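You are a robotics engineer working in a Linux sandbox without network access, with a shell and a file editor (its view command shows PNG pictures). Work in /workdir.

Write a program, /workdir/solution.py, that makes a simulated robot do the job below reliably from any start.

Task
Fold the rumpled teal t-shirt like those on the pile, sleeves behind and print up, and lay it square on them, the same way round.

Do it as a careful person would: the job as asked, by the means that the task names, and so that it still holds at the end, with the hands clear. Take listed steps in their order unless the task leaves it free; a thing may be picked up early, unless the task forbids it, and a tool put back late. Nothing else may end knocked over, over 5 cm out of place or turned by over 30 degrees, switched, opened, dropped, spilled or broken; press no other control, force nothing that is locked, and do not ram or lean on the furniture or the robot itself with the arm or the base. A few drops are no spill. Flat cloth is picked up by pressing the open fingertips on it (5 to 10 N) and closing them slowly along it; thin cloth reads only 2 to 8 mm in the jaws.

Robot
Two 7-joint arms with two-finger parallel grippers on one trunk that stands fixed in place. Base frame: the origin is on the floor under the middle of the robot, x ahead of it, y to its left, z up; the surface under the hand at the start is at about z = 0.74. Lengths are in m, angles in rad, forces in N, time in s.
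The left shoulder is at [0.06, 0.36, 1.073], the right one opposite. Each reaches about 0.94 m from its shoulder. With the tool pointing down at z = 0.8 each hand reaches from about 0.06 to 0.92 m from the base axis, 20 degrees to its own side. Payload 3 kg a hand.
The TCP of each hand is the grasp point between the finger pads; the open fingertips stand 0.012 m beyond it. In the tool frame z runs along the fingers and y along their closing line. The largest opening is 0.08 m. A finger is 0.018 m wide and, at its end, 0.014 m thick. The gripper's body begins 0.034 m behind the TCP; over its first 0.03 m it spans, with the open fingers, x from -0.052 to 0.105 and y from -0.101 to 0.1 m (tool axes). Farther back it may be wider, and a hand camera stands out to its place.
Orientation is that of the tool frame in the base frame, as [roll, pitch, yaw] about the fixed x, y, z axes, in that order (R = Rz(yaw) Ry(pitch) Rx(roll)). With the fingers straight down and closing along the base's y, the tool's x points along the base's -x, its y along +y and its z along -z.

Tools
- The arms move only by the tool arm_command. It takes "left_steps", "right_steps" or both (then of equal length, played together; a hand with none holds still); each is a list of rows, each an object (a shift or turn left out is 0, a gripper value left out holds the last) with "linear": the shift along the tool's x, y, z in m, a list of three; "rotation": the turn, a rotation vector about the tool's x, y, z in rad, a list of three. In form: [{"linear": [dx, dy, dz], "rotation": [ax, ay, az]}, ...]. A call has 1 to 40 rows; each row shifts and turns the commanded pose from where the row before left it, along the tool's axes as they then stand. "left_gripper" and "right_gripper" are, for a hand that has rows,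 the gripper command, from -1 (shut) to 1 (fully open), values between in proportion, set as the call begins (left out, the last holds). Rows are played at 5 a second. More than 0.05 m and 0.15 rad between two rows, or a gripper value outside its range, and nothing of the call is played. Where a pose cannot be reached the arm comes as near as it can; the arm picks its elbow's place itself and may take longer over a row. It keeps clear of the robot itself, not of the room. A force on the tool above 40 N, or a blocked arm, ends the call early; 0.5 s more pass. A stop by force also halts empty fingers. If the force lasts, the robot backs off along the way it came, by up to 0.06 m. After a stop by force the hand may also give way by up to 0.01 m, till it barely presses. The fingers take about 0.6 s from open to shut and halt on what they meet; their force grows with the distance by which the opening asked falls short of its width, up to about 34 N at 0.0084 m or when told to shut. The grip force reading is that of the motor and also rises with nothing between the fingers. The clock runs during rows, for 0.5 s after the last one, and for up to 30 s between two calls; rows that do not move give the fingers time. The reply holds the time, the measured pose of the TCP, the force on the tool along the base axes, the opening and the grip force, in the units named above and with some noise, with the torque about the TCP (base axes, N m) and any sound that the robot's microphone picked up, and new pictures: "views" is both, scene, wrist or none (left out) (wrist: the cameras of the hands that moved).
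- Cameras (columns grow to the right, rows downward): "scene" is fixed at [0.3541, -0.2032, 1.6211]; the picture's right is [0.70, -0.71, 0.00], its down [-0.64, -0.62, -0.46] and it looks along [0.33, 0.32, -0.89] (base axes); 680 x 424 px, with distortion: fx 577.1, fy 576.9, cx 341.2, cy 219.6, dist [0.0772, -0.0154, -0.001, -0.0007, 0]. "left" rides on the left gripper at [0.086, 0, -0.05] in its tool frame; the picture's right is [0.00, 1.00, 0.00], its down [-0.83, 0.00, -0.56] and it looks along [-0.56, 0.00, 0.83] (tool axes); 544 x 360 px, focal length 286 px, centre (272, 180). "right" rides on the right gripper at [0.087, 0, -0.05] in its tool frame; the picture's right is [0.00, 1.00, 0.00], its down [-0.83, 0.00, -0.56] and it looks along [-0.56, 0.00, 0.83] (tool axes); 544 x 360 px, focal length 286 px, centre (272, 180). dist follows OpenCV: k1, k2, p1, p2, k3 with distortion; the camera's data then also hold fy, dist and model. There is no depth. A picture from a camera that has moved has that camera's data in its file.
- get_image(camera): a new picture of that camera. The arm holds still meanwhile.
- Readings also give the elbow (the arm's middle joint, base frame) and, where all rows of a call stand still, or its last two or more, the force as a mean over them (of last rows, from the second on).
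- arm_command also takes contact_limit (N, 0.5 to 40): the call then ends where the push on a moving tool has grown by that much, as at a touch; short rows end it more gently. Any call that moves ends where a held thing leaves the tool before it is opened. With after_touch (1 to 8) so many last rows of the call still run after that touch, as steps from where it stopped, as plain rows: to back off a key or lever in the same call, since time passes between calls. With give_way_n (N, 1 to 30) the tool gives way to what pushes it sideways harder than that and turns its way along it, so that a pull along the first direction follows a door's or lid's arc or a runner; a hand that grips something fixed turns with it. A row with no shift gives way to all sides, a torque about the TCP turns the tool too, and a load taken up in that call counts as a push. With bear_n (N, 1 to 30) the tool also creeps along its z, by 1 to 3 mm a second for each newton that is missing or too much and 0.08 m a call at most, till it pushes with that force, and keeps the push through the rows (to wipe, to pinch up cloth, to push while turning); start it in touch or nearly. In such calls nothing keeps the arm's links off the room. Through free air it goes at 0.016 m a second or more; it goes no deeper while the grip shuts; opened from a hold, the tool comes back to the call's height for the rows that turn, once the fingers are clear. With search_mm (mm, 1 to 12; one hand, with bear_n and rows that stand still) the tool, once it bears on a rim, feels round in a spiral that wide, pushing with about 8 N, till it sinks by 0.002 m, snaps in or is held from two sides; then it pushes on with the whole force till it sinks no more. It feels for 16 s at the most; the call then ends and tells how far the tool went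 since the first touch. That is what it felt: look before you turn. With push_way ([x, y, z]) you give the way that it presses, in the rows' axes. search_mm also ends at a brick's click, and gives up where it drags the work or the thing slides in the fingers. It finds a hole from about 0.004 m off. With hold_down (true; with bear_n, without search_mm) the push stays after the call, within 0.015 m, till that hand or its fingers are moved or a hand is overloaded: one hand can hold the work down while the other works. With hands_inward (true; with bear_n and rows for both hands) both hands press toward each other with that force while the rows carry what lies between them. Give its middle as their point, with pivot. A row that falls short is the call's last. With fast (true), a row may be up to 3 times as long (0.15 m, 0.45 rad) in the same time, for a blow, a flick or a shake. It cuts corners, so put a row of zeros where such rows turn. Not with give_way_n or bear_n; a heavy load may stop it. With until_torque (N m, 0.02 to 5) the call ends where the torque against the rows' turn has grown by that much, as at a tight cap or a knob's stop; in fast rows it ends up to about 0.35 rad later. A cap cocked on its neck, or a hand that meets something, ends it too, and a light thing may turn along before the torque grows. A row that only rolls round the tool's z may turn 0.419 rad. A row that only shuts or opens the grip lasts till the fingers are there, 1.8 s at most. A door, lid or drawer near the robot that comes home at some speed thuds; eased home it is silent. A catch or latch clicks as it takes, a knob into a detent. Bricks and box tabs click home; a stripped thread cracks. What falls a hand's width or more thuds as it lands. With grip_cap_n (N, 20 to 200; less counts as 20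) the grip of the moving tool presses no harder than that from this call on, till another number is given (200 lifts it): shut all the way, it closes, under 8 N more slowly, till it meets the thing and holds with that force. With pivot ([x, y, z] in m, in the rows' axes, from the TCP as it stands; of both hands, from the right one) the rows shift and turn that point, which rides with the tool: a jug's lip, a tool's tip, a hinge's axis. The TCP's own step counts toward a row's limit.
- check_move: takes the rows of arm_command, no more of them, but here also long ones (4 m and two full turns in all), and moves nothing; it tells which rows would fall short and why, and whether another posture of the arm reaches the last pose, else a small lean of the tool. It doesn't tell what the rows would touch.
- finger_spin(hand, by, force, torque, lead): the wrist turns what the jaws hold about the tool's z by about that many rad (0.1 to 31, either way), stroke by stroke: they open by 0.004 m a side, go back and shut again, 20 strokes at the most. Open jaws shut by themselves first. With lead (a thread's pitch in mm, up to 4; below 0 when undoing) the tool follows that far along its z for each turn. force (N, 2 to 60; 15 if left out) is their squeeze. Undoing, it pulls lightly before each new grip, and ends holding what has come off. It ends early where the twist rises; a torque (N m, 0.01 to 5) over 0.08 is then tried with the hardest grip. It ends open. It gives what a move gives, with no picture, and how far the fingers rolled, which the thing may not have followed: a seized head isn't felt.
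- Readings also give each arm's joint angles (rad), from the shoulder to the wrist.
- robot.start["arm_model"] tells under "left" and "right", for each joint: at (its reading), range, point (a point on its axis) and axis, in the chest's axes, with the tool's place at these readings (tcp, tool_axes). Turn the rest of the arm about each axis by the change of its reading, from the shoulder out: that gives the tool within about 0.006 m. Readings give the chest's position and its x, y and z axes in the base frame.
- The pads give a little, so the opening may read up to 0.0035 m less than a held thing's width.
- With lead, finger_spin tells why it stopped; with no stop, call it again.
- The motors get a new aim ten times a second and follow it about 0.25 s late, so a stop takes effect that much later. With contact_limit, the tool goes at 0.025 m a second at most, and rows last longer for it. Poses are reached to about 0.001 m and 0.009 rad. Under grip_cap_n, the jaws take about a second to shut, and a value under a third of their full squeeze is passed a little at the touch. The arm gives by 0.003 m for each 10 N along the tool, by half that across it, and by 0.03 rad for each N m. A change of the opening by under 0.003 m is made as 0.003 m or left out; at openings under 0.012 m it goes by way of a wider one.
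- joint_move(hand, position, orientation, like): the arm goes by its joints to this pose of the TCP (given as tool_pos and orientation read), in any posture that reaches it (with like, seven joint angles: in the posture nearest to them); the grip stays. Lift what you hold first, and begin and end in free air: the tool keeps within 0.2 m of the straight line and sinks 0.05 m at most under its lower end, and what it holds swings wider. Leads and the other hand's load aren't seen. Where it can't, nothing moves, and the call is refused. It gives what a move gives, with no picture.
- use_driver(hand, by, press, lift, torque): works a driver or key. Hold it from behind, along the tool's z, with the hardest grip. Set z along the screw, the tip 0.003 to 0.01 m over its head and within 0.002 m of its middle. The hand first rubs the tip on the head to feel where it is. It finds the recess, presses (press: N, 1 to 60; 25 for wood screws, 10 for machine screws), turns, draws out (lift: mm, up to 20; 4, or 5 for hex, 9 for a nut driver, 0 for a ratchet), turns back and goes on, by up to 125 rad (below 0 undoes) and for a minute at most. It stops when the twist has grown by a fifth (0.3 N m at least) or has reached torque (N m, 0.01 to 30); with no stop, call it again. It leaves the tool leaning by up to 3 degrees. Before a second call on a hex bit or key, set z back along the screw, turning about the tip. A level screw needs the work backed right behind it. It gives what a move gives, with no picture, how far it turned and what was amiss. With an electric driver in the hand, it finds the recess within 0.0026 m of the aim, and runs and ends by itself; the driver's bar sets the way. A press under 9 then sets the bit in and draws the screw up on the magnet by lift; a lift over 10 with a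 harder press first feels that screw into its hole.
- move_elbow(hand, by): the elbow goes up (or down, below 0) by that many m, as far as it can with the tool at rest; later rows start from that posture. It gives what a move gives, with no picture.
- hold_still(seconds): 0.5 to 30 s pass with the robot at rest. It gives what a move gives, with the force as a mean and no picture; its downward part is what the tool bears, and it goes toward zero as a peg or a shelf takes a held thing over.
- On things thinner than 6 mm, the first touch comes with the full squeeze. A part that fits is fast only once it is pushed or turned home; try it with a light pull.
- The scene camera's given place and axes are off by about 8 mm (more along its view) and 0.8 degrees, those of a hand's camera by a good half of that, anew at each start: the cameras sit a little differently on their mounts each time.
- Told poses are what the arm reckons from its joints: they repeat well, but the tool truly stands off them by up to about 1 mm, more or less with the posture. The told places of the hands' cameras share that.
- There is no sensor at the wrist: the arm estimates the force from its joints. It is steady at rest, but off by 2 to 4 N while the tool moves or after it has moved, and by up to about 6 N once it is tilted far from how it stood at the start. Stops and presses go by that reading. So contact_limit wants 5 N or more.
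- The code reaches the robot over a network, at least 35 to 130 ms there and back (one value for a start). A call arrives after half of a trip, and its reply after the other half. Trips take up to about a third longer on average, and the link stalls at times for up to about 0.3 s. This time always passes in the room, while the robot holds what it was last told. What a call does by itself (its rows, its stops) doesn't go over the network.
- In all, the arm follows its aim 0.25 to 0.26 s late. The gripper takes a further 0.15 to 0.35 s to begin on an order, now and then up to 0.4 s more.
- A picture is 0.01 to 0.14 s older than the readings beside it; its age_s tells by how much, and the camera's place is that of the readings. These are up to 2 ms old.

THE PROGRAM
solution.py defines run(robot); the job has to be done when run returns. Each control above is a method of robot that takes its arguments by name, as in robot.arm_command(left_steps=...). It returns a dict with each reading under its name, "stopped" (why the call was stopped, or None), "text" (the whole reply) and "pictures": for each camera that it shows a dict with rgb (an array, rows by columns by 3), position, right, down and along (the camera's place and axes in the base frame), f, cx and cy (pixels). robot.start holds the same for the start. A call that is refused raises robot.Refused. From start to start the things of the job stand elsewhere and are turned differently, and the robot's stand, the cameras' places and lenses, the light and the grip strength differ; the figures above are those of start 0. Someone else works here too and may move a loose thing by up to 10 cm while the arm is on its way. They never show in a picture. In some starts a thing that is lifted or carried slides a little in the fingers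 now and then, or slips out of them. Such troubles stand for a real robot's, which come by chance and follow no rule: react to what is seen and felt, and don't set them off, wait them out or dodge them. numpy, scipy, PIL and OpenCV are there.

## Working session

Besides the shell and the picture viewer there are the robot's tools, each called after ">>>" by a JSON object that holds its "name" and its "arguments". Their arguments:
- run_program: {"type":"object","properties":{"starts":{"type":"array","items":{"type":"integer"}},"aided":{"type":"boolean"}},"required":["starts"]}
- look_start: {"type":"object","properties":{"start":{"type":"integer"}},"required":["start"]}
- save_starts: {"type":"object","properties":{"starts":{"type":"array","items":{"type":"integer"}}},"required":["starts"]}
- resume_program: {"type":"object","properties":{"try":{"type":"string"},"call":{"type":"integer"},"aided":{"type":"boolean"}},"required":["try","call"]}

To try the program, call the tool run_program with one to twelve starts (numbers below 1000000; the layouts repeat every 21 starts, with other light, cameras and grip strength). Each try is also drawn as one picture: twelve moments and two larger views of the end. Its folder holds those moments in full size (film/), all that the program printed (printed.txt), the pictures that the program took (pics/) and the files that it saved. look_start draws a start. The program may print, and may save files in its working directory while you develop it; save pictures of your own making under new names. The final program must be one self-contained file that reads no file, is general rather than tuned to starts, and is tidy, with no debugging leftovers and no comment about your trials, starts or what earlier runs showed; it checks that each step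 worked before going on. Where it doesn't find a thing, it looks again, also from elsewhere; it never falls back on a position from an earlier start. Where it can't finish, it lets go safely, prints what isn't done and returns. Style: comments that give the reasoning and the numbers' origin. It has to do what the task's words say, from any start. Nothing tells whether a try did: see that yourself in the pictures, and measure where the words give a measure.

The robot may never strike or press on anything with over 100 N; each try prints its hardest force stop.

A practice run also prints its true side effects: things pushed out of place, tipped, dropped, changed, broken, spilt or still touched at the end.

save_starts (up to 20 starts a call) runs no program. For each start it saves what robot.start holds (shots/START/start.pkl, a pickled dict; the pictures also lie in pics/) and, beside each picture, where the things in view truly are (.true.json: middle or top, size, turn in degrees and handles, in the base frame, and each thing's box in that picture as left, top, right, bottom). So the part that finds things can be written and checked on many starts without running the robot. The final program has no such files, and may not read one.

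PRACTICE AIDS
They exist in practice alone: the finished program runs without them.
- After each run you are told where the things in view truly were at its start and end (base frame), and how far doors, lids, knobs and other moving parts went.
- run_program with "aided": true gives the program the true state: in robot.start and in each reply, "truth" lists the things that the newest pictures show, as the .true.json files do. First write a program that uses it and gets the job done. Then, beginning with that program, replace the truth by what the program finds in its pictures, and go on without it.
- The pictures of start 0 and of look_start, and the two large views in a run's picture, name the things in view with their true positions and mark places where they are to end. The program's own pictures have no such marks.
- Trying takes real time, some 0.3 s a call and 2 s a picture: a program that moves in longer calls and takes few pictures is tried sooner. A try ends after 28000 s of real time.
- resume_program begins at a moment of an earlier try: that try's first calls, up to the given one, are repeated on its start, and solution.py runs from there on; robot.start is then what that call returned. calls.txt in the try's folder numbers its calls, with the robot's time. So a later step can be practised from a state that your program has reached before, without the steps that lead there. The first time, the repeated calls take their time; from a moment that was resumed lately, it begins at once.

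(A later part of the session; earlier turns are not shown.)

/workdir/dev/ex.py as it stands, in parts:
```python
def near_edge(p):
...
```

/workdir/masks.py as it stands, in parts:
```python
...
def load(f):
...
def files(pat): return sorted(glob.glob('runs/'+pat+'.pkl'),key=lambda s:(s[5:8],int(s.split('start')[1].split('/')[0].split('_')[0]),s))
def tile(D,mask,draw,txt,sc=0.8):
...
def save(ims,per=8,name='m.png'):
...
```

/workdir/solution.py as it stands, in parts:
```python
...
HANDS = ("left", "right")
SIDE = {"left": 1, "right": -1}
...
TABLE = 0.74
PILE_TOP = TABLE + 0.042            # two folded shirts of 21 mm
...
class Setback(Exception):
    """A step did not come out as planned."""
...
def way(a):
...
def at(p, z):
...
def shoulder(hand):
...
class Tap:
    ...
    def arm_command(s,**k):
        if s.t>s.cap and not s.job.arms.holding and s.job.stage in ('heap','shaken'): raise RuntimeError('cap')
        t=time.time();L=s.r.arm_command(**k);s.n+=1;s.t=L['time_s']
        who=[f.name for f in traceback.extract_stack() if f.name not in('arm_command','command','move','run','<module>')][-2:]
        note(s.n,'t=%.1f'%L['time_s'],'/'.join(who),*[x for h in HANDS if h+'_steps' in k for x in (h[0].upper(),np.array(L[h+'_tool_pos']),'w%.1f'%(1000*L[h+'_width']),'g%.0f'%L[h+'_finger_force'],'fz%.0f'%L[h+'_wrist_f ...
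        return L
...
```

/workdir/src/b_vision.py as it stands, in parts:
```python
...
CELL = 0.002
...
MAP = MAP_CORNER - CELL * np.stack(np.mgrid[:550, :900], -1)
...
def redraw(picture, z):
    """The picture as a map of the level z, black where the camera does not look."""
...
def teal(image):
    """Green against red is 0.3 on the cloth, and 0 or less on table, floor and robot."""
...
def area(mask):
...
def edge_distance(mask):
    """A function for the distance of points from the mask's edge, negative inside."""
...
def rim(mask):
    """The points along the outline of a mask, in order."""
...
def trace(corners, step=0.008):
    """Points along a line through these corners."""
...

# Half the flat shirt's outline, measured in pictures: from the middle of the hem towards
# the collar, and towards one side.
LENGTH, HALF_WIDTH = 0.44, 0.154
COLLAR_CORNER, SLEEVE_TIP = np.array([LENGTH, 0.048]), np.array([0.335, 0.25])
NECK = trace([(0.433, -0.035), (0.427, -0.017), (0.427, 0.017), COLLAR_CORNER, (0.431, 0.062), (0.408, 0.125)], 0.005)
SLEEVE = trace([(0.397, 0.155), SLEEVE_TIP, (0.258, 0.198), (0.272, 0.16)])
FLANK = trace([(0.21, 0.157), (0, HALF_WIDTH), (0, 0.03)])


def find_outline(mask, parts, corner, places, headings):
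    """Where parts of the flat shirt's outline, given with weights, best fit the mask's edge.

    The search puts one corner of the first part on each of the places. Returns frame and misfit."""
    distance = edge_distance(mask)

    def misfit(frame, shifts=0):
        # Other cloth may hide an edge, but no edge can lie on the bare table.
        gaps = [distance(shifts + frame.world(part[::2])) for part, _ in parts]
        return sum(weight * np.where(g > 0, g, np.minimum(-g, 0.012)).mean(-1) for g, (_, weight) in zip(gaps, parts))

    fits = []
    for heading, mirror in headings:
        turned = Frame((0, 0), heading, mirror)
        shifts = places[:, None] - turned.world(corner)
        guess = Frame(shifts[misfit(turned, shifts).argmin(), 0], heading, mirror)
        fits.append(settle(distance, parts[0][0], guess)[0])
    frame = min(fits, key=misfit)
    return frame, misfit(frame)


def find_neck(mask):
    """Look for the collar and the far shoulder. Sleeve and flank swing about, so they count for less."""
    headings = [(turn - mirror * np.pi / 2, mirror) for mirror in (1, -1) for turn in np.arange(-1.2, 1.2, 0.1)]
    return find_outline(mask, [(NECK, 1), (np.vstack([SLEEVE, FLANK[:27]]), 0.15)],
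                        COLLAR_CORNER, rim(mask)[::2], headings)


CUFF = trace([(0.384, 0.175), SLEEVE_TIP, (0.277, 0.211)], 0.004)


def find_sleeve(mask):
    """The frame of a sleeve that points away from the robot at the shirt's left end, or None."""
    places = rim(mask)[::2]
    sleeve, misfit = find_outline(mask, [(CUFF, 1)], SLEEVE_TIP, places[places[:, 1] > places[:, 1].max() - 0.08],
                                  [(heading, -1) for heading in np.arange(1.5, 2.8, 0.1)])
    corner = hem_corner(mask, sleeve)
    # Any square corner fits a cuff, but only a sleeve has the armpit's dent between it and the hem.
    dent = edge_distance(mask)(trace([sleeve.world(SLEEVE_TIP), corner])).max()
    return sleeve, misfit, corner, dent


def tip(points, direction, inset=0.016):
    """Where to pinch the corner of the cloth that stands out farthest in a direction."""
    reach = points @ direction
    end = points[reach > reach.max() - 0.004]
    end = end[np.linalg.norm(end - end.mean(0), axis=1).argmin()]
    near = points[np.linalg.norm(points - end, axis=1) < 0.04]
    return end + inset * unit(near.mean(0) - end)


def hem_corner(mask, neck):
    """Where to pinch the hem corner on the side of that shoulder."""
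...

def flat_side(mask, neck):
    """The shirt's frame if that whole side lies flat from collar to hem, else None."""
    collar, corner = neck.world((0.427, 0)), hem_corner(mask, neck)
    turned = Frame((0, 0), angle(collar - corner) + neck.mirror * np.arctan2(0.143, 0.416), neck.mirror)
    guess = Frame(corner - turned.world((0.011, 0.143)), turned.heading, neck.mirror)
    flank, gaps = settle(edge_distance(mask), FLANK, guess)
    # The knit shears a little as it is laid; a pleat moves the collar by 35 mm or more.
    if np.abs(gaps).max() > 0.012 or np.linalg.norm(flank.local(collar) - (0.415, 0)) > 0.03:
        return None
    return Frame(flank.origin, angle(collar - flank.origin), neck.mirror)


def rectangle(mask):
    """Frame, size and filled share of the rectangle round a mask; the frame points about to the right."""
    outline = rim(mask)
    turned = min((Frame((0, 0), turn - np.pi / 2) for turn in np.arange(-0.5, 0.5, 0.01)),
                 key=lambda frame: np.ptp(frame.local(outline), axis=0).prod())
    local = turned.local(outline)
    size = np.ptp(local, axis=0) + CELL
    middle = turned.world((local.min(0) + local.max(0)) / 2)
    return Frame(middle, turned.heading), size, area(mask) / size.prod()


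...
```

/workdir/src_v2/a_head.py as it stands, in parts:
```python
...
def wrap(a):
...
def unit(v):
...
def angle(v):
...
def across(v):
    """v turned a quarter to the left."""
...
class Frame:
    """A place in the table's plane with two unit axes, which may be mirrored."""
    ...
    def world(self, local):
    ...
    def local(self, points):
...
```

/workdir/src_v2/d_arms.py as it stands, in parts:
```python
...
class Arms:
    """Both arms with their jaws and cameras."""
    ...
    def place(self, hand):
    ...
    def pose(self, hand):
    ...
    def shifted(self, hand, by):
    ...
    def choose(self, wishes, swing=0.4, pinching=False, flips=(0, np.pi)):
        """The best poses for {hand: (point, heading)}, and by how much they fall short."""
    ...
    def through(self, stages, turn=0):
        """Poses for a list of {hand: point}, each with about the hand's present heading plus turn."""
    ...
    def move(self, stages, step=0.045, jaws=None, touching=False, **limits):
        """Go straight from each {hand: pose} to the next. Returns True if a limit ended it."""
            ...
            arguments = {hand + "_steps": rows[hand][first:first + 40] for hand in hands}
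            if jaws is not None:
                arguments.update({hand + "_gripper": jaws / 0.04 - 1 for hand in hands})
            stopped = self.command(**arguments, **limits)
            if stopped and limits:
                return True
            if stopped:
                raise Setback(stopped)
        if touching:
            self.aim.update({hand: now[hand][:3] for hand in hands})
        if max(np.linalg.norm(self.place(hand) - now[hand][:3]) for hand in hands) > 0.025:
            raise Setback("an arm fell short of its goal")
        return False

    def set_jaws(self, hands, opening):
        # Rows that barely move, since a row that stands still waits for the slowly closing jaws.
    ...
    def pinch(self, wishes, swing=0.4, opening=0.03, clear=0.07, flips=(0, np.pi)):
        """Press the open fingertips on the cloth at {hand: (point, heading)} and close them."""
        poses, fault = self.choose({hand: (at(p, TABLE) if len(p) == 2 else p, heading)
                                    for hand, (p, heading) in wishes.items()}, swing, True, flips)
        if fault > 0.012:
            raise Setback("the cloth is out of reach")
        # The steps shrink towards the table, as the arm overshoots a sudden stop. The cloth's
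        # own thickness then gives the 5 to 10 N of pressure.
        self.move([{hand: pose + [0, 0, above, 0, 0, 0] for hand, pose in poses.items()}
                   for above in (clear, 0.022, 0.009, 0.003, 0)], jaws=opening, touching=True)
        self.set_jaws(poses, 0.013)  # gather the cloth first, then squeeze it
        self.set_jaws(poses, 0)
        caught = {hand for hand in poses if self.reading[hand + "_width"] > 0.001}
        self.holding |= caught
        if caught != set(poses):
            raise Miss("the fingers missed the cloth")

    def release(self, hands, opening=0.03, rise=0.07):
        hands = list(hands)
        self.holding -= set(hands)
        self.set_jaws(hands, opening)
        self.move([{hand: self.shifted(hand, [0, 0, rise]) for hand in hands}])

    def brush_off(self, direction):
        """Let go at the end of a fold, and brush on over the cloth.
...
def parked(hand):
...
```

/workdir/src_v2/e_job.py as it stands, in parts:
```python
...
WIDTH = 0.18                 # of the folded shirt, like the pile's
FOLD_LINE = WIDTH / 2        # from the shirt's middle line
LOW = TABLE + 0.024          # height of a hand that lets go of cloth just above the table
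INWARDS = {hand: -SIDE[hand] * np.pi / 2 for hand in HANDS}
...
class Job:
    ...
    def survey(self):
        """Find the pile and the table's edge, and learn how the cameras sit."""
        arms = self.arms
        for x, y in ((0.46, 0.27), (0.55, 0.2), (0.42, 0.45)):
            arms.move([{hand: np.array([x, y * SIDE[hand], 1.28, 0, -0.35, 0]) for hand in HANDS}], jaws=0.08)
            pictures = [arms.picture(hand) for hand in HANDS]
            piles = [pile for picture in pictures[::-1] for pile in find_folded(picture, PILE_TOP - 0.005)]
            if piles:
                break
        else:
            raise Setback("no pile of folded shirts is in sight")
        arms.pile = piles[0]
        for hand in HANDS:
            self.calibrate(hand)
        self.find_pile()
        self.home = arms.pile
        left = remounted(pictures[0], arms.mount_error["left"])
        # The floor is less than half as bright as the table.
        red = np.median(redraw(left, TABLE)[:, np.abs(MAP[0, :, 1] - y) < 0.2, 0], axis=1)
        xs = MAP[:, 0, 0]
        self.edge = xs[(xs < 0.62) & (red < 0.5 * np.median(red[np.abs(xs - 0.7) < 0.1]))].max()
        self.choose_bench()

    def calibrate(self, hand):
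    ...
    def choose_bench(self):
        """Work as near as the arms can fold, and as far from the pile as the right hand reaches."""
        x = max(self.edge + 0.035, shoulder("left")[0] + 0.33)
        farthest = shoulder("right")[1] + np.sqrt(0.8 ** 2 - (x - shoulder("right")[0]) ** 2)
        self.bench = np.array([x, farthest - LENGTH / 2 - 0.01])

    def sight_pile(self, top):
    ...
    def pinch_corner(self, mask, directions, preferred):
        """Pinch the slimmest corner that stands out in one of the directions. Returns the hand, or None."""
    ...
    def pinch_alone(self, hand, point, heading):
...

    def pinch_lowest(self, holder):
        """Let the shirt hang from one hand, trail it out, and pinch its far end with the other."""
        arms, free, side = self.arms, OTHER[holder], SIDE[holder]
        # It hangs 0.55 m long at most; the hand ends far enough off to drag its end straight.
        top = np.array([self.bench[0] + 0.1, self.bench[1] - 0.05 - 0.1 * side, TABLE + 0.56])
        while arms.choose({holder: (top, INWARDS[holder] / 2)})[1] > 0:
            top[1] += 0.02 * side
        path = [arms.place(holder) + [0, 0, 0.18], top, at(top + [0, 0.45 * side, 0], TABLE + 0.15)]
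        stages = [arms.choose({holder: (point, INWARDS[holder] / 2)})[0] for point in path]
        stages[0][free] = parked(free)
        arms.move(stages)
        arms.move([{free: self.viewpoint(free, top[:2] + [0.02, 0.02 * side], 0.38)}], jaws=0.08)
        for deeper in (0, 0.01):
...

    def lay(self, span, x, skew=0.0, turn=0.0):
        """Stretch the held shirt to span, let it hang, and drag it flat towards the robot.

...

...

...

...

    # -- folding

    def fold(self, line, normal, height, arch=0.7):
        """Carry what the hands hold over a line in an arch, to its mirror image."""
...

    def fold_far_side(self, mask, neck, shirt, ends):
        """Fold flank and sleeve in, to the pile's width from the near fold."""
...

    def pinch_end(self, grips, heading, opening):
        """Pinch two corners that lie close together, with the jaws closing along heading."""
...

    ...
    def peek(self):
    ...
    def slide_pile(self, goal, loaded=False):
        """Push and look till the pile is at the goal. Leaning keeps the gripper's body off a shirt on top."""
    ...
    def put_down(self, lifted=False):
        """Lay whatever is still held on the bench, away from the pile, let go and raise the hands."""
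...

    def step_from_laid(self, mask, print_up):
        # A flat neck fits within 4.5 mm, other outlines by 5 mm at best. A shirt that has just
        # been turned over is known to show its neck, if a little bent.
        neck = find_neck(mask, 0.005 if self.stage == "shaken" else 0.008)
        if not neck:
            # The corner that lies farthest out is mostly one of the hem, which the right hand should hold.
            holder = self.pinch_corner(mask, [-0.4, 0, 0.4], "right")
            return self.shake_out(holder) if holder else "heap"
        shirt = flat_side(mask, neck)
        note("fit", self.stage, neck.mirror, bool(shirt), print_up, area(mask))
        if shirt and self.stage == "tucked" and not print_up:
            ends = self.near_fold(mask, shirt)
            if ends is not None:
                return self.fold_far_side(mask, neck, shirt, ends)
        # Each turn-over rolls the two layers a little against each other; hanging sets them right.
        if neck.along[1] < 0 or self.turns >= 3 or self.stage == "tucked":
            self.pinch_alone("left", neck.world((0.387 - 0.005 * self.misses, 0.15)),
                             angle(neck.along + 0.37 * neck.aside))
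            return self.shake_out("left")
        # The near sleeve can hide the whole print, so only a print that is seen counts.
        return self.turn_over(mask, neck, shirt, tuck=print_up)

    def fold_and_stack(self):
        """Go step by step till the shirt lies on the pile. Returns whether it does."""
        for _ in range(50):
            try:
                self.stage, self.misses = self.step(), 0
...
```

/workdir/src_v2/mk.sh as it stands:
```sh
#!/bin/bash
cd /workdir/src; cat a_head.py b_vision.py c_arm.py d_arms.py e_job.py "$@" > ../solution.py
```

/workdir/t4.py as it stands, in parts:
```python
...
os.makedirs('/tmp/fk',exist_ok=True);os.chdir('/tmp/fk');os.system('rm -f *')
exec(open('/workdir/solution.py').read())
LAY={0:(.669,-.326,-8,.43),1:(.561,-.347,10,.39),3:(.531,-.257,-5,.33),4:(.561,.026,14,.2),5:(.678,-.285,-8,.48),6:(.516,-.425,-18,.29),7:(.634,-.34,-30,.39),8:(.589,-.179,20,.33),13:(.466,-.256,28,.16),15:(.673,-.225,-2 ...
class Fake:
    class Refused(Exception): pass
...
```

View /workdir/m.png

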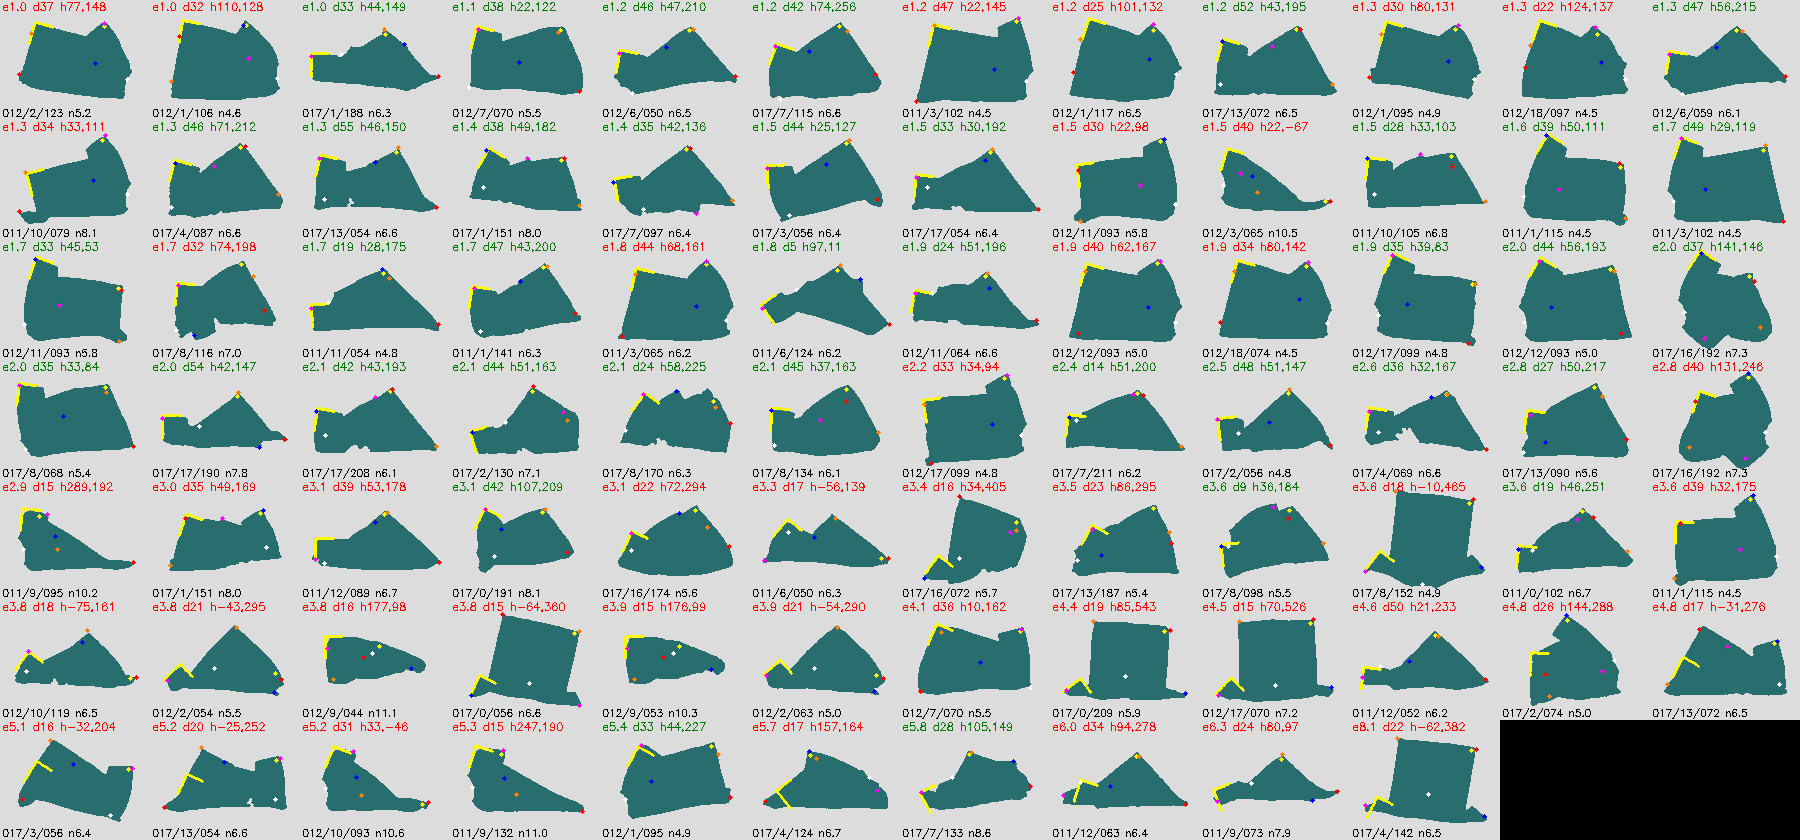

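```bash
cd /workdir; python - <<'EOF'
import re,glob
for f in sorted(glob.glob('runs/017_*/log.txt')+glob.glob('runs/012_*/log.txt')):
    L=open(f).read().split('\n');out=[]
    for i,l in enumerate(L):
        if l.startswith('span') and 'turn_over' in L[i-1]:
            v=[float(x) for x in re.findall(r'-?[\d.]+',l)];n=int(L[i-1].split()[0]);w=re.findall(r'w([\d.]+) g(\d+)',L[i-1])
            out.append('%d:%.3f F%.1f w%s/%s g%s/%s'%(n,v[1],(v[6]-v[3])/2,w[0][0],w[1][0],w[0][1],w[1][1]))
    if out: print(f[5:-8].replace('_start','/'),' | '.join(out))
EOF
```

```text
012/0 59:0.397 F3.0 w3.8/4.5 g7/9 | 70:0.397 F2.0 w2.2/2.6 g34/34
012/1 77:0.398 F2.6 w3.4/3.1 g5/3 | 88:0.395 F3.3 w2.8/4.0 g6/4 | 100:0.392 F2.0 w3.4/3.7 g23/5 | 111:0.396 F3.5 w2.5/2.5 g23/23
012/10 87:0.388 F5.6 w4.1/4.3 g11/6
012/11 87:0.394 F4.2 w4.1/2.4 g39/39 | 98:0.400 F1.7 w2.7/2.7 g39/39 | 109:0.399 F2.4 w3.1/3.1 g39/16 | 120:0.399 F0.8 w2.7/4.4 g39/8
012/12 76:0.396 F2.2 w3.6/4.3 g4/12 | 87:0.394 F4.3 w3.6/3.6 g11/9 | 98:0.396 F3.7 w3.1/3.1 g34/34
012/17 93:0.395 F4.3 w3.2/3.6 g6/10 | 104:0.396 F0.2 w2.8/3.2 g7/4 | 115:0.395 F1.3 w3.2/2.8 g4/33
012/18 57:0.323 F4.2 w2.1/5.2 g34/34 | 68:0.395 F2.4 w3.1/2.1 g34/34 | 79:0.394 F3.8 w3.4/2.1 g4/6 | 91:0.394 F2.9 w4.2/1.8 g6/34 | 102:0.389 F4.7 w2.6/2.1 g11/34 | 113:0.386 F3.6 w1.8/2.6 g33/34
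012/2 94:0.397 F2.2 w3.1/3.4 g24/24 | 105:0.393 F2.1 w3.1/2.7 g23/23 | 116:0.398 F3.9 w2.7/4.4 g23/5
012/3 59:0.393 F1.8 w3.9/3.9 g6/14 | 96:0.394 F0.7 w3.5/3.5 g14/7 | 107:0.396 F0.7 w2.0/2.3 g44/44 | 118:0.393 F0.5 w3.1/3.5 g45/11
012/7 93:0.396 F1.6 w2.5/2.2 g39/40 | 104:0.396 F0.4 w2.5/3.1 g40/40
012/9 102:0.395 F2.8 w3.2/4.3 g34/34 | 113:0.397 F1.4 w2.3/4.1 g34/5
017/0 79:0.396 F3.9 w3.8/3.5 g6/8 | 90:0.375 F1.7 w2.6/3.8 g4/7 | 232:0.389 F3.6 w3.2/4.2 g34/5
017/1 61:0.359 F6.0 w3.1/2.8 g23/24
017/13 113:0.391 F1.3 w2.2/2.9 g41/41 | 124:0.390 F4.2 w3.2/2.5 g11/41
017/16 96:0.390 F0.9 w3.3/4.1 g26/26 | 107:0.377 F0.6 w3.7/2.6 g5/6 | 215:0.395 F2.0 w3.0/3.0 g26/26
017/17 77:0.391 F0.8 w1.8/2.4 g33/33 | 107:0.393 F1.2 w3.2/2.8 g33/33 | 147:0.395 F2.9 w2.6/4.4 g33/33 | 231:0.371 F2.2 w3.8/4.0 g10/4
017/2 153:0.397 F2.9 w2.7/3.7 g23/5 | 164:0.397 F1.6 w2.4/2.4 g23/23
017/4 165:0.393 F1.8 w2.0/3.4 g32/32 | 176:0.393 F0.8 w2.4/2.2 g32/32
017/6 57:0.393 F2.0 w4.4/3.0 g6/32 | 68:0.374 F2.8 w2.1/3.5 g32/9 | 79:0.375 F2.5 w3.2/4.6 g32/3
017/7 61:0.397 F1.1 w4.2/3.6 g10/4 | 72:0.380 F0.5 w3.4/2.2 g12/40 | 156:0.388 F4.8 w4.2/4.5 g7/40 | 186:0.396 F2.2 w3.4/3.6 g4/13
017/8 73:0.397 F1.1 w2.5/2.5 g28/29 | 193:0.395 F1.3 w3.4/2.2 g5/28
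```

```bash
cd /workdir; python - <<'EOF'
import re
s=open('src/b_vision.py').read()
a=s.index('# Half the flat shirt');b=s.index('def find_outline')
s=s[:a]+'''# Half the flat shirt's outline, measured in pictures: from the middle of the hem towards
# the collar, and towards one side.
LENGTH, HALF_WIDTH = 0.44, 0.154
COLLAR_CORNER, SLEEVE_TIP = np.array([LENGTH, 0.048]), np.array([0.335, 0.25])
NECK = trace([(0.433, -0.035), (0.427, -0.017), (0.427, 0.017), COLLAR_CORNER, (0.431, 0.062), (0.408, 0.125)], 0.005)
FLANK = trace([(0.397, 0.155), SLEEVE_TIP, (0.258, 0.198), (0.272, 0.16), (0, HALF_WIDTH)])
CUFF = trace([(0.384, 0.175), SLEEVE_TIP, (0.277, 0.211)], 0.004)
SHOULDER = trace([SLEEVE_TIP, (0.397, 0.155), (0.408, 0.125), (0.428, 0.07)], 0.005)


'''+s[b:]
s=s.replace("(np.vstack([SLEEVE, FLANK[:27]]), 0.15)","(FLANK, 0.15)")
a=s.index('CUFF = trace([(0.384, 0.175), SLEEVE_TIP, (0.277, 0.211)], 0.004)\n\n\ndef find_sleeve');b=s.index('def tip(')
s=s[:a]+'''def find_sleeve(mask):
    """The frame of a sleeve that points away from the robot at the shirt's left end, or None."""
    places = rim(mask)[::2]
    sleeve, misfit = find_outline(mask, [(CUFF, 1)], SLEEVE_TIP, places[places[:, 1] > places[:, 1].max() - 0.08],
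                                  [(heading, -1) for heading in np.arange(1.5, 2.8, 0.1)])
    corner = hem_corner(mask, sleeve)
    # Any square corner fits a cuff, but only a sleeve has the armpit's dent close beside it.
    dent = edge_distance(mask)(trace([sleeve.world(SLEEVE_TIP), corner]))
    in_place = np.all(np.abs(sleeve.local(corner) - (0.04, 0.155)) < (0.045, 0.11))
    return sleeve if misfit < 0.0029 and in_place and dent.max() > 0.013 and dent.argmax() < len(dent) / 2 else None


def shoulder_grip(mask, sleeve):
    """A place on the sleeve's upper edge, as near the fold line as that edge lies open, in the sleeve's frame."""
    gaps = edge_distance(mask)(sleeve.world(SHOULDER))
    last = np.r_[np.abs(gaps) > 0.012, True].argmax() - 1
    index = max(last - 7, 12)  # 35 mm short of where it ends, but 60 mm from the sleeve's tip
    return SHOULDER[index] + (0.01 + gaps[index]) * across(unit(SHOULDER[index - 1] - SHOULDER[index]))


'''+s[b:]
a=s.index('def flat_side');b=s.index('def rectangle')
s=s[:a]+'''def near_edge(mask):
    """A frame along the mask's near edge, from right to left, and how far that edge bulges."""
    columns = np.flatnonzero(mask.any(0))[35:-25]  # without the sloping shoulder and the hem
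    x, y = MAP[len(mask) - 1 - mask[::-1, columns].argmax(0), columns].T
    line = np.polyfit(y, x, 1)
    start = y.min() - 25 * CELL
    return Frame((np.polyval(line, start), start), angle((line[0], 1)), -1), np.abs(np.polyval(line, y) - x).max()


'''+s[b:]
open('src/b_vision.py','w').write(s)
EOF
cat > ev6.py <<'EOF'
from masks import *
for f in files('017_*/*_tucked_l')+files('012_start0/077*'):
    D,mask,ink=load(f);n,e=find_neck(mask);F,b=near_edge(mask);P=MAP[mask]
    sl=tip(P[F.local(P)[:,0]>0.24],F.aside);c=tip(P,unit(F.aside-1.2*F.along));nc=tip(P,unit(-F.aside-F.along))
    print(f[9:-13],'e%.1f'%(e*1e3),n.mirror,'bulge %d'%(b*1e3),'head %.2f'%(F.heading-np.pi/2),'neckturn %.2f'%wrap(n.heading-F.heading),'collar',(1e3*F.local(n.world((0.427,0)))).astype(int),'hem',(1e3*F.local(c)).astype(int),'near',(1e3*F.local(nc)).astype(int),'sleeve',(1e3*F.local(sl)).astype(int),int(1e3*np.linalg.norm(sl-c)),'A%.3f'%area(mask),area(ink))
ims=[]
for k in '3/056 4/087 7/115 13/054 13/072 17/208 2/056 17/054 4/069 8/116 8/068 8/134 5/104 7/097 1/151 1/188 17/190 2/130'.split():
    s,n=k.split('/');D,mask,ink=load(glob.glob('runs/017_start%s/%s_*.pkl'%(s,n))[0]);sl=find_sleeve(mask)
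    if sl: g=shoulder_grip(mask,sl)
    ims.append(tile(D,mask,[(sl.world(SHOULDER),(255,255,255),1),([sl.world(g),hem_corner(mask,sl)],(0,255,255),2)] if sl else [],[k,str(g.round(3)) if sl else ''],0.7))
save(ims,9)
EOF
python ev6.py
```

```text
start0/097 e2.9 -1 bulge 3 head -0.02 neckturn -0.11 collar [434  97] hem [ 21 200] near [43 19] sleeve [305 303] 302 A0.103 0.0
start0/107 e4.0 -1 bulge 5 head -0.04 neckturn -0.08 collar [439  95] hem [ 24 204] near [46 22] sleeve [316 297] 306 A0.102 0.0
start0/239 e4.8 -1 bulge 8 head 0.03 neckturn -0.07 collar [409 114] hem [ 11 188] near [30 26] sleeve [292 330] 315 A0.104 0.0
start1/068 e4.4 -1 bulge 13 head 0.02 neckturn 0.11 collar [402  66] hem [ 21 216] near [19  9] sleeve [330 299] 320 A0.100 0.0
start2/171 e4.0 -1 bulge 6 head 0.04 neckturn -0.09 collar [417  93] hem [ 19 241] near [15 19] sleeve [304 306] 292 A0.110 0.0
start4/183 e3.7 -1 bulge 4 head 0.04 neckturn -0.09 collar [420  93] hem [ 11 232] near [15 21] sleeve [286 305] 284 A0.109 0.0
start6/086 e2.5 -1 bulge 1 head 0.01 neckturn -0.06 collar [421  97] hem [ 13 209] near [25 17] sleeve [300 305] 302 A0.106 0.0
start7/079 e3.1 -1 bulge 4 head -0.01 neckturn -0.09 collar [420  89] hem [ 16 235] near [23 23] sleeve [299 305] 291 A0.106 0.0
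start7/163 e4.6 -1 bulge 7 head 0.02 neckturn -0.09 collar [420 101] hem [ 16 157] near [49 14] sleeve [296 272] 302 A0.098 0.0
start8/080 e4.3 -1 bulge 6 head 0.02 neckturn -0.29 collar [427  86] hem [ 30 200] near [17 17] sleeve [273 295] 261 A0.098 0.0
start13/131 e10.0 1 bulge 2 head 0.14 neckturn -2.31 collar [ 99 127] hem [15 38] near [30 16] sleeve [285 186] 308 A0.057 0.0
start13/141 e10.0 1 bulge 4 head 0.21 neckturn -2.34 collar [ 96 130] hem [ 9 44] near [23 19] sleeve [271 187] 298 A0.057 0.0
start13/151 e9.9 1 bulge 3 head 0.27 neckturn -2.35 collar [ 95 131] hem [ 6 44] near [21 20] sleeve [268 188] 299 A0.057 0.0
start16/114 e3.5 -1 bulge 4 head 0.05 neckturn -0.09 collar [405  93] hem [  5 223] near [18 15] sleeve [280 299] 286 A0.102 0.0
start17/084 e3.2 -1 bulge 4 head 0.04 neckturn -0.04 collar [412 113] hem [  6 229] near [23 26] sleeve [301 304] 303 A0.111 0.0
start17/114 e2.3 -1 bulge 3 head 0.02 neckturn -0.08 collar [413  94] hem [ 28 217] near [15 17] sleeve [292 292] 274 A0.101 0.0
start17/124 e2.9 -1 bulge 3 head -0.00 neckturn -0.09 collar [419  90] hem [ 32 217] near [16 18] sleeve [298 281] 274 A0.100 0.0
start17/238 e2.3 -1 bulge 4 head -0.02 neckturn -0.09 collar [425 103] hem [ 22 198] near [25 21] sleeve [309 313] 309 A0.105 0.0
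start0/077 e3.5 -1 bulge 5 head 0.16 neckturn -0.06 collar [418  76] hem [ 18 232] near [12 19] sleeve [298 297] 287 A0.105 0.0
```

View /workdir/m.png

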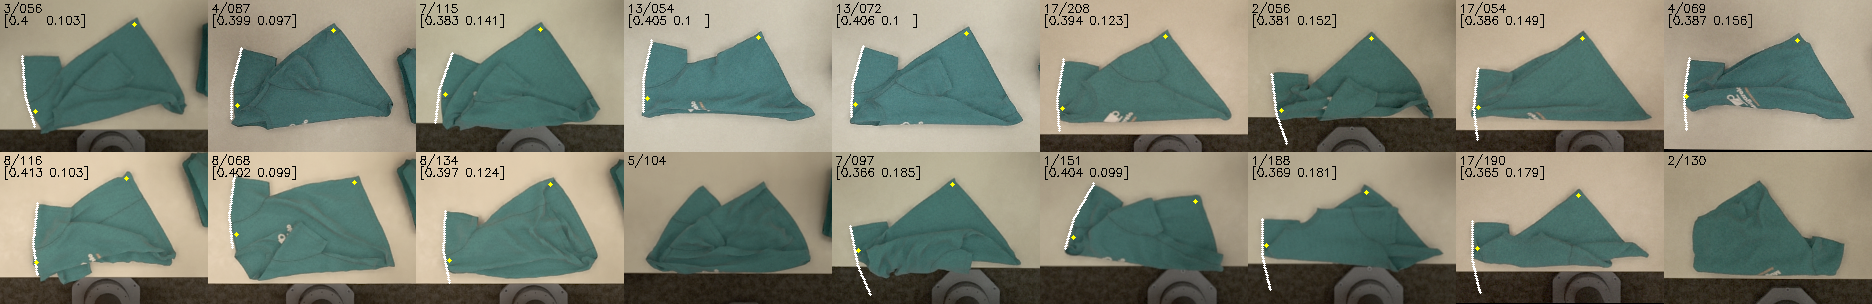

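```bash
cd /workdir; python - <<'EOF'
s=open('src/b_vision.py').read()
s=s.replace("""    index = max(last - 7, 12)  # 35 mm short of where it ends, but 60 mm from the sleeve's tip
""","""    index = max(last - 11, 12)  # 55 mm short of its end, where cloth lies over it, but 60 mm from the tip
""")
s=s.replace("(0.408, 0.125), (0.428, 0.07)], 0.005)","(0.408, 0.125), (0.431, 0.062)], 0.005)")
open('src/b_vision.py','w').write(s)

s=open('src/d_arms.py').read()
old=s[s.index("        if touching:\n"):s.index("        return False\n\n    def set_jaws")]
s=s.replace(old,'''        if touching:
            if max(np.linalg.norm(self.place(hand) - now[hand][:3]) for hand in hands) > 0.025:
                raise Setback("an arm fell short of its goal")
            self.aim.update({hand: now[hand][:3] for hand in hands})
''')
s=s.replace('''        caught = {hand for hand in poses if self.reading[hand + "_width"] > 0.001}
''','''        # Jaws that met a thick bunch halt with under 10 N; shut anew, they press with over 20 N.
        weak = [hand for hand in poses if self.reading[hand + "_finger_force"] < 15]
        if weak:
            self.set_jaws(weak, max(self.reading[hand + "_width"] for hand in weak) + 0.003)
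            self.set_jaws(weak, 0)
        caught = {hand for hand in poses if self.reading[hand + "_width"] > 0.001}
''')
s=s.replace('''    def release(self''','''    def stretch(self, direction, by):
        """Move the hands apart along a direction, gently. Returns the pull between them in N."""
        self.move([{hand: self.shifted(hand, at(SIDE[hand] * by / 2 * direction, 0)) for hand in HANDS}],
                  step=0.005, contact_limit=8)
        return np.subtract(self.reading["right_wrist_force"], self.reading["left_wrist_force"])[:2] @ direction / 2

    def release(self''')
open('src/d_arms.py','w').write(s)

s=open('src/e_job.py').read()
old=s[s.index("        # The floor is less than half"):s.index("        self.choose_bench()\n")]
s=s.replace(old,'''        # The floor is less than half as bright as the table; where cloth lies, there is table.
        band = redraw(left, TABLE)[:, np.abs(MAP[0, :, 1] - y) < 0.25]
        bare, xs = ~teal(band), MAP[:, 0, 0]
        dark = bare & (band[..., 0] < 0.5 * np.median(band[bare & (np.abs(xs - 0.7) < 0.1)[:, None], 0]))
        self.edge = xs[(xs < 0.62) & (dark.mean(1) > 0.6)].max()
''')
s=s.replace('''        farthest = shoulder("right")[1] + np.sqrt(0.8 ** 2 - (x - shoulder("right")[0]) ** 2)
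        self.bench = np.array([x, farthest - LENGTH / 2 - 0.01])
''','''        farthest = shoulder("right")[1] + np.sqrt(0.835 ** 2 - (x - shoulder("right")[0]) ** 2)
        self.bench = np.array([x, min(farthest - LENGTH / 2 - 0.01, 0.14)])
''')
a=s.index("    def lay(self");b=s.index("    # -- folding")
s=s[:a]+'''    def lay(self, span, drop, skew=0.0, turn=0.0, taut=False):
        """Stretch the held shirt to span, let it hang by drop, and drag it flat towards the robot.

        The left hand ends on the bench's line and the right one skew nearer; on the way both turn by turn."""
        arms = self.arms
        line = Frame(self.bench - [skew / 2, 0], -np.arcsin(skew / span))

        def pair(ahead, height, apart):
            return {hand: at(line.world((ahead, SIDE[hand] * apart / 2)), height) for hand in HANDS}

        # Its lower end touches down 8 cm too far out, so that the last stretch smooths it.
        far = drop + 0.08
        while far > 0.2 and arms.choose({hand: (point, arms.pose(hand)[3] + turn)
                                         for hand, point in pair(far, TABLE + drop, span).items()})[1] > 0:
            far -= 0.01
        apart = min(span - 0.02, np.linalg.norm(arms.place("left") - arms.place("right")))
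        rise = max(TABLE + 0.12, *(arms.place(hand)[2] for hand in HANDS))
        arms.move(arms.through([{hand: at(arms.place(hand), rise) for hand in HANDS}])
                  + arms.through([pair(far - 0.03, TABLE + drop + 0.05, apart)], turn + line.heading))
        pull = arms.stretch(line.aside, span - apart)
        note("span", apart, np.linalg.norm(arms.place("left") - arms.place("right")), pull)
        for _ in range(4 * taut):
            if pull < 2.5:  # a slacker side sags into a pleat from the held shoulder to the far armpit
                pull = arms.stretch(line.aside, 0.007)
                note("span+", np.linalg.norm(arms.place("left") - arms.place("right")), pull)
        self.peek()
        span = np.linalg.norm(arms.place("left") - arms.place("right"))
        arms.move(arms.through([pair(far, TABLE + drop + 0.02, span), pair(far - 0.08, TABLE + drop - 0.06, span),
                                pair(0.08, TABLE + 0.07, span), pair(0, LOW, span)]))

    def shake_out(self, holder):
        """From one corner, get hold of the opposite one, and lay the shirt down by the two.

        Whatever is held, the end that hangs lowest is a corner; the end that hangs lowest from a
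        corner mostly lies diagonally opposite. Laid down by them, the shirt shows one of its sides."""
        self.pinch_lowest(holder)
        self.lay(0.49, 0.34)
        self.arms.release(HANDS)
        self.turns = 0
        return "shaken"

    def turn_over(self, mask, frame, grip, pointed=False, tuck=False):
        """Lift the far side by a grip on its shoulder and by its hem corner, and lay the shirt down turned over.

        The held sleeve comes to lie on top and the other side falls open. With tuck, the hem corner
        is then folded in. The jaws close along the seams: elsewhere they may take only the upper layer."""
        arms = self.arms
        deeper = 0.004 * self.misses
        top, corner = frame.world(grip - [deeper, 0]), hem_corner(mask, frame)
        side = Frame(corner, angle(top - corner) - np.pi / 2)  # points outwards, with the shoulder to its left
        span = np.linalg.norm(grip - (0.011, 0.143))
        if pointed:  # the corner is folded to a point, which is taken whole
            hem = side.world((0, deeper)), side.heading + INWARDS["right"]
        else:
            hem, span = (side.world((0.004 - deeper, 0.01)), side.heading), span - 0.015
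        arms.pinch({"left": (top, angle(-frame.along - 0.37 * frame.aside)), "right": hem})
        # The flap at the hem comes out 25 mm wider than the right hand's way to the fold line.
        self.lay(span, grip[1] + SLEEVE_TIP[1] - 0.014, tuck * (HALF_WIDTH - FOLD_LINE - 0.025), -side.heading, taut=True)
        if tuck:
            self.fold(arms.place("left")[:2], way(0), LOW)
        arms.release(HANDS)
        self.turns += 1
        return "tucked" if tuck else "turned"

'''+s[b:]
a=s.index("    def fold_far_side(self");b=s.index("    def pinch_end(")
s=s[:a]+'''    def far_side(self, mask, neck):
        """The near fold's frame and the grips at the far sleeve and hem, or None if the shirt lies amiss."""
        near, bulge = near_edge(mask)
        points = MAP[mask]
        sleeve = tip(points[near.local(points)[:, 0] > 0.5 * near.local(points)[:, 0].max()], near.aside,
                     0.016 + 0.005 * self.misses)
        corner = hem_corner(mask, near) + 0.004 * self.misses * (near.along - near.aside)
        collar_out, sleeve_out, corner_out = near.local([neck.world((0.427, 0)), sleeve, corner])[:, 1]
        note("near", bulge, collar_out, sleeve_out, corner_out, np.linalg.norm(sleeve - corner), wrap(neck.heading - near.heading))
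        # Lying flat, sleeve and corner are 0.3 m apart; a pleat between them takes 3 cm of that.
        flat = sleeve_out > 0.27 and abs(corner_out - 0.22) < 0.04 and np.linalg.norm(sleeve - corner) > 0.275
        straight = bulge < 0.015 and abs(collar_out - FOLD_LINE) < 0.02 and abs(wrap(neck.heading - near.heading)) < 0.25
        return (near, sleeve, corner) if flat and straight else None

    def fold_far_side(self, near, sleeve, corner):
        """Fold flank and sleeve in, to the pile's width from the near fold."""
        line = angle(sleeve - corner) - np.pi / 2
        for short in np.arange(0, 0.05, 0.01):  # take the sleeve farther in if its tip is out of reach
            wishes = {hand: (at(grip, TABLE), line + INWARDS[hand])
                      for hand, grip in zip(HANDS, (sleeve - short * near.aside, corner))}
            if self.arms.choose(wishes, 0.8, True)[1] <= 0:
                break
        self.arms.pinch(wishes, swing=0.8)
        self.fold(near.world((0, WIDTH)), near.aside, LOW + 0.004)
        self.arms.brush_off(-near.aside)
        return "strip"

'''+s[b:]
a=s.index("    def step_from_laid(");b=s.index("    def fold_and_stack(")
s=s[:a]+'''    def step_from_laid(self, mask, print_up):
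        # A flat neck fits within 4.5 mm, other outlines hardly ever. A shirt that has just been
        # turned over by its shoulder is known to show its neck, if a little bent.
        neck, misfit = find_neck(mask)
        note("fit", self.stage, neck.mirror, misfit, print_up, area(mask))
        if misfit > (0.0065 if self.stage != "shaken" and neck.mirror < 0 else 0.0045):
            sleeve = find_sleeve(mask)
            if sleeve and self.turns < 3:
                note("sleeve", shoulder_grip(mask, sleeve))
                return self.turn_over(mask, sleeve, shoulder_grip(mask, sleeve))
            # The corner that lies farthest out is mostly one of the hem, which the right hand should hold.
            holder = self.pinch_corner(mask, [-0.4, 0], "right")
            return self.shake_out(holder) if holder else "heap"
        side = self.stage == "tucked" and not print_up and self.far_side(mask, neck)
        if side:
            return self.fold_far_side(*side)
        # The jaws gather 14 mm from either side, so the grip lies that far beyond the fold line.
        grip = np.array([0.406, FOLD_LINE + 0.014])
        # Each turn-over rolls the two layers a little against each other; hanging sets them right.
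        if neck.mirror > 0 or self.turns >= 4:
            self.pinch_alone("left", neck.world(grip - [0.004 * self.misses, 0]), angle(neck.along + 0.37 * neck.aside))
            return self.shake_out("left")
        # The near sleeve can hide the whole print, so only a print that is seen counts.
        return self.turn_over(mask, neck, grip, pointed=self.stage == "shaken", tuck=print_up)

'''+s[b:]
open('src/e_job.py','w').write(s)
EOF
cd src; cat > z_dev.py <<'EOF'
import pickle,time,os,sys,traceback
np.set_printoptions(precision=3,suppress=True,linewidth=220)
def note(*a):
    with open('log.txt','a') as f: print(*[round(float(x),4) if isinstance(x,(float,np.floating)) else x for x in a],file=f)
class Tap:
    def __init__(s,r): s.r=r;s.start=r.start;s.n=0;s.Refused=r.Refused;s.truth=None;s.t=0;s.cap=400;s.t0=time.time();s.real=1e9;s.rec=[]
    def __getattr__(s,name):
        def f(**k):
            L=getattr(s.r,name)(**k);s.n+=1;note(s.n,'t=',name,L['text'][:200].replace('\n',' ') if name=='check_move' else '');return L
        return f
    def arm_command(s,**k):
        t=time.time();L=s.r.arm_command(**k);s.n+=1;s.t=L['time_s']
        who=[f.name for f in traceback.extract_stack() if f.name not in('arm_command','command','move','run','<module>','mv','pinch') or f.name=='pinch' and f.lineno<800][-2:]
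        note(s.n,'t=%.1f'%L['time_s'],'/'.join(who),*[x for h in HANDS if h+'_steps' in k for x in (h[0].upper(),np.array(L[h+'_tool_pos']),'w%.1f'%(1000*L[h+'_width']),'g%.0f'%L[h+'_finger_force'],'fz%.0f'%L[h+'_wrist_force'][2])],(L['stopped'] or '')[:110],'r%.0f'%(time.time()-t))
        with open('arms.pkl','ab') as f: pickle.dump((s.n,who,{k:v for k,v in L.items() if k not in('pictures','truth')}),f)
        return L
    def get_image(s,**k):
        L=s.r.get_image(**k);s.n+=1;s.truth=L.get('truth');return L
_pic=Arms.picture
def picture(s,hand):
    p=_pic(s,hand);st=[f.name for f in traceback.extract_stack()]
    name=[n for n in st if n not in('look','picture','<listcomp>','sight_pile')][-1].replace('step',s.job.stage)
    c=s.job.bench+[0.16,0] if s.job.bench is not None else (0.6,0.1)
    if hand=='right' and 'pinch_lowest' not in st and s.pile: c=s.pile.origin
    s.file='%03d_%s_%s.pkl'%(s.robot.n,name,hand[0]);s.D={'pic':p,'truth':s.robot.truth,'centre':c,'marks':[],'pile':s.pile and (s.pile.origin,s.pile.heading)}
    pickle.dump(s.D,open(s.file,'wb'));return p
Arms.picture=picture
_pinch=Arms.pinch
def pinch(s,wishes,*a,**k):
    if hasattr(s,'D'): s.D['marks']+=[w[0] for w in wishes.values()];pickle.dump(s.D,open(s.file,'wb'))
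    try: return _pinch(s,wishes,*a,**k)
    finally: note('   pose',*[s.pose(h)[3:] for h in wishes])
Arms.pinch=pinch
_step=Job.step
def step(s):
    r=s.arms.robot
    if time.time()-r.t0>r.real+{'heap':0,'shaken':0,'turned':300,'tucked':600}.get(s.stage,1500): raise RuntimeError('cap')
    return _step(s)
Job.step=step
def begin(robot):
    job=Job(Tap(robot));job.arms.job=job.arms.robot.job=job;note(os.getcwd());return job
def snap(job):
    r=job.arms.robot;r.get_image(camera='scene')
    for t in r.truth or []:
        if t['name']=='teal t-shirt': note('   truth',np.array(t['own_corners']+[t['neck']]).round(2).tolist())
Job.peek=snap
EOF
cat > x8.py <<'EOF'
# arms only: recorded masks, 7 cm above the table
import glob
def run(robot):
    global TABLE,PILE_TOP,LOW,find_folded
    job=begin(robot);arms=job.arms;st=int(os.getcwd().split('start')[-1])
    x,y,h,e={0:(.669,-.326,-8,.43),1:(.561,-.347,10,.39),2:(.662,-.359,-8,.43),3:(.531,-.257,-5,.33),5:(.678,-.285,-8,.48),6:(.516,-.425,-18,.29),7:(.634,-.34,-30,.39),9:(.677,-.333,5,.39),10:(.618,-.418,0,.39),13:(.466,-.256,28,.16),16:(.71,-.412,-2,.48),17:(.595,-.428,16,.33)}[st]
    def rec(f):
        D=pickle.load(open(glob.glob('/workdir/runs/017_start%s_*.pkl'%f)[0],'rb'));j=Job.__new__(Job);j.arms=Arms.__new__(Arms);j.arms.pile=Frame(*D['pile']);return j.shirt_in(D['pic']),D['centre']-[0.16,0]
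    try:
        R=[{k:rec(f) for k,f in d.items()} for d in (dict(heap='6/026',shaken='6/052',turned='6/074',tucked='6/086',strip='6/095',packet='1/088'),dict(heap='0/030',shaken='3/056',turned='16/102',tucked='2/171',strip='2/180',packet='1/088'),dict(heap='2/030',shaken='0/227',tucked='16/114',strip='16/123',packet='1/088'))]
        low={'right':rec('0/037'),'left':rec('0/063')}
        TABLE+=0.07;PILE_TOP+=0.07;LOW+=0.07
        job.home=arms.pile=Frame((x,y),np.radians(h));job.edge=e;job.choose_bench()
        Arms.picture=lambda s,h:h;find_folded=lambda *a:[];Job.peek=lambda s:None;job.lies_neatly=lambda:True
        cmd=Arms.command
        def command(s,**k):
            s.reading=s.robot.arm_command(**k)
            for h in HANDS: s.reading[h+'_width']=0.003;s.reading[h+'_finger_force']=30
            return s.reading['stopped']
        Arms.command=command
        _mv=Arms.move
        def mv(s,stages,*a,**k):
            try: return _mv(s,stages,*a,**k)
            finally:
                for h in HANDS:
                    g=[x[h] for x in stages if h in x]
                    if g and np.linalg.norm(g[-1][:3]-s.place(h))>0.01: note('SHORT',h,g[-1],s.pose(h))
        Arms.move=mv
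        arms.move([{h:parked(h) for h in HANDS}])
        for r in R:
            def shirt_in(hand,z=0):
                m,b=low[hand] if 'pinch_lowest' in [f.name for f in traceback.extract_stack()] else r[job.stage]
                return [np.roll(k,np.round(-(job.bench-b)/CELL).astype(int),(0,1)) for k in m]
            job.shirt_in=shirt_in;job.stage='heap'
            try:
                while job.stage!='done': job.stage=job.step();note('STAGE',job.stage)
                job.slide_pile(job.home,True)
            except Setback as e:
                note('SETBACK',job.stage,e);arms.holding.clear()
                try: job.put_down()
                except Setback as e: note('SETBACK2',e)
    except Exception:
        note(traceback.format_exc())
EOF
./mk.sh z_dev.py x8.py; cd ..; cat > t5.py <<'EOF'
import sys,os
os.makedirs('/tmp/fk_start%s'%sys.argv[1],exist_ok=True);os.chdir('/tmp/fk_start%s'%sys.argv[1]);os.system('rm -f *')
exec(open('/workdir/solution.py').read())
src=open('/workdir/t4.py').read();exec(src[src.index('class Fake'):src.index('def rec')])
run(Fake());os.system('grep -v "t=\|pose" log.txt | tr "\n" "|"')
EOF
python t5.py 16 2>/dev/null
```

```text
/tmp/fk_start16|span 0.4233 0.49 0.0|STAGE shaken|fit shaken -1 0.004 False 0.0685|span 0.3668 0.3969 0.0|span+ 0.4039 0.0|span+ 0.4109 0.0|span+ 0.4179 0.0|span+ 0.4249 0.0|STAGE turned|fit turned -1 0.0031 True 0.1144|span 0.3619 0.3819 0.0|span+ 0.3889 0.0|span+ 0.3959 0.0|span+ 0.4029 0.0|span+ 0.4099 0.0|STAGE tucked|fit tucked -1 0.0025 False 0.1063|near 0.0017 0.0971 0.306 0.2098 0.3029 -0.0641|STAGE strip|strip [0.448 0.177] 0.8973|fault 0.0 [ 0.669 -0.101] [ 0.528 -0.096]|STAGE packet|packet [0.214 0.174] 0.911|push right [0.   0.26] False [0.0, 0.0, 0.0]|pile False [-0.  0.] -0.0349|fault 0.0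 [0.661 0.112] [0.528 0.108]|STAGE stacked|STAGE done|push right [ 0.   -0.26] False [0.0, 0.0, 0.0]|pile False [-0. -0.] -0.0349|span 0.4233 0.49 0.0|STAGE shaken|fit shaken 1 0.0064 False 0.0877|sleeve [0.394 0.124]|span 0.3486 0.3686 0.0|span+ 0.3756 0.0|span+ 0.3826 0.0|span+ 0.3896 0.0|span+ 0.3966 0.0|STAGE turned|fit turned -1 0.0032 True 0.1146|span 0.3619 0.3819 0.0|span+ 0.3889 0.0|span+ 0.3959 0.0|span+ 0.4029 0.0|span+ 0.4099 0.0|STAGE tucked|fit tucked -1 0.004 False 0.1096|near 0.0066 0.0939 0.3066 0.2417 0.2925 -0.0851|STAGE strip|strip [0.437 0.188] 0.8857|fault 0.0 [ 0.659 -0.093] [ 0.532 -0.095]|STAGE packet|packet [0.214 0.174] 0.911|push right [0.   0.26] False [0.0, 0.0, 0.0]|pile False [-0.  0.] -0.0349|fault 0.0 [0.661 0.112] [0.528 0.108]|STAGE stacked|STAGE done|push right [ 0.   -0.26] False [0.0, 0.0, 0.0]|pile False [-0. -0.] -0.0349|span 0.4233 0.49 0.0|STAGE shaken|fit shaken -1 0.0027 True 0.095|span 0.3598 0.3969 0.0|span+ 0.4039 0.0|span+ 0.4109 0.0|span+ 0.4179 0.0|span+ 0.4249 0.0|STAGE tucked|fit tucked -1 0.0035 False 0.1023|near 0.0045 0.093 0.2994 0.2232 0.2863 -0.0893|STAGE strip|strip [0.443 0.189] 0.8827|fault 0.0 [ 0.686 -0.091] [ 0.535 -0.083]|STAGE packet|packet [0.214 0.174] 0.911|push right [0.   0.26] False [0.0, 0.0, 0.0]|pile False [-0.  0.] -0.0349|fault 0.0 [0.661 0.112] [0.528 0.108]|STAGE stacked|STAGE done|push right [ 0.   -0.26] False [0.0, 0.0, 0.0]|pile False [-0. -0.] -0.0349|
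```

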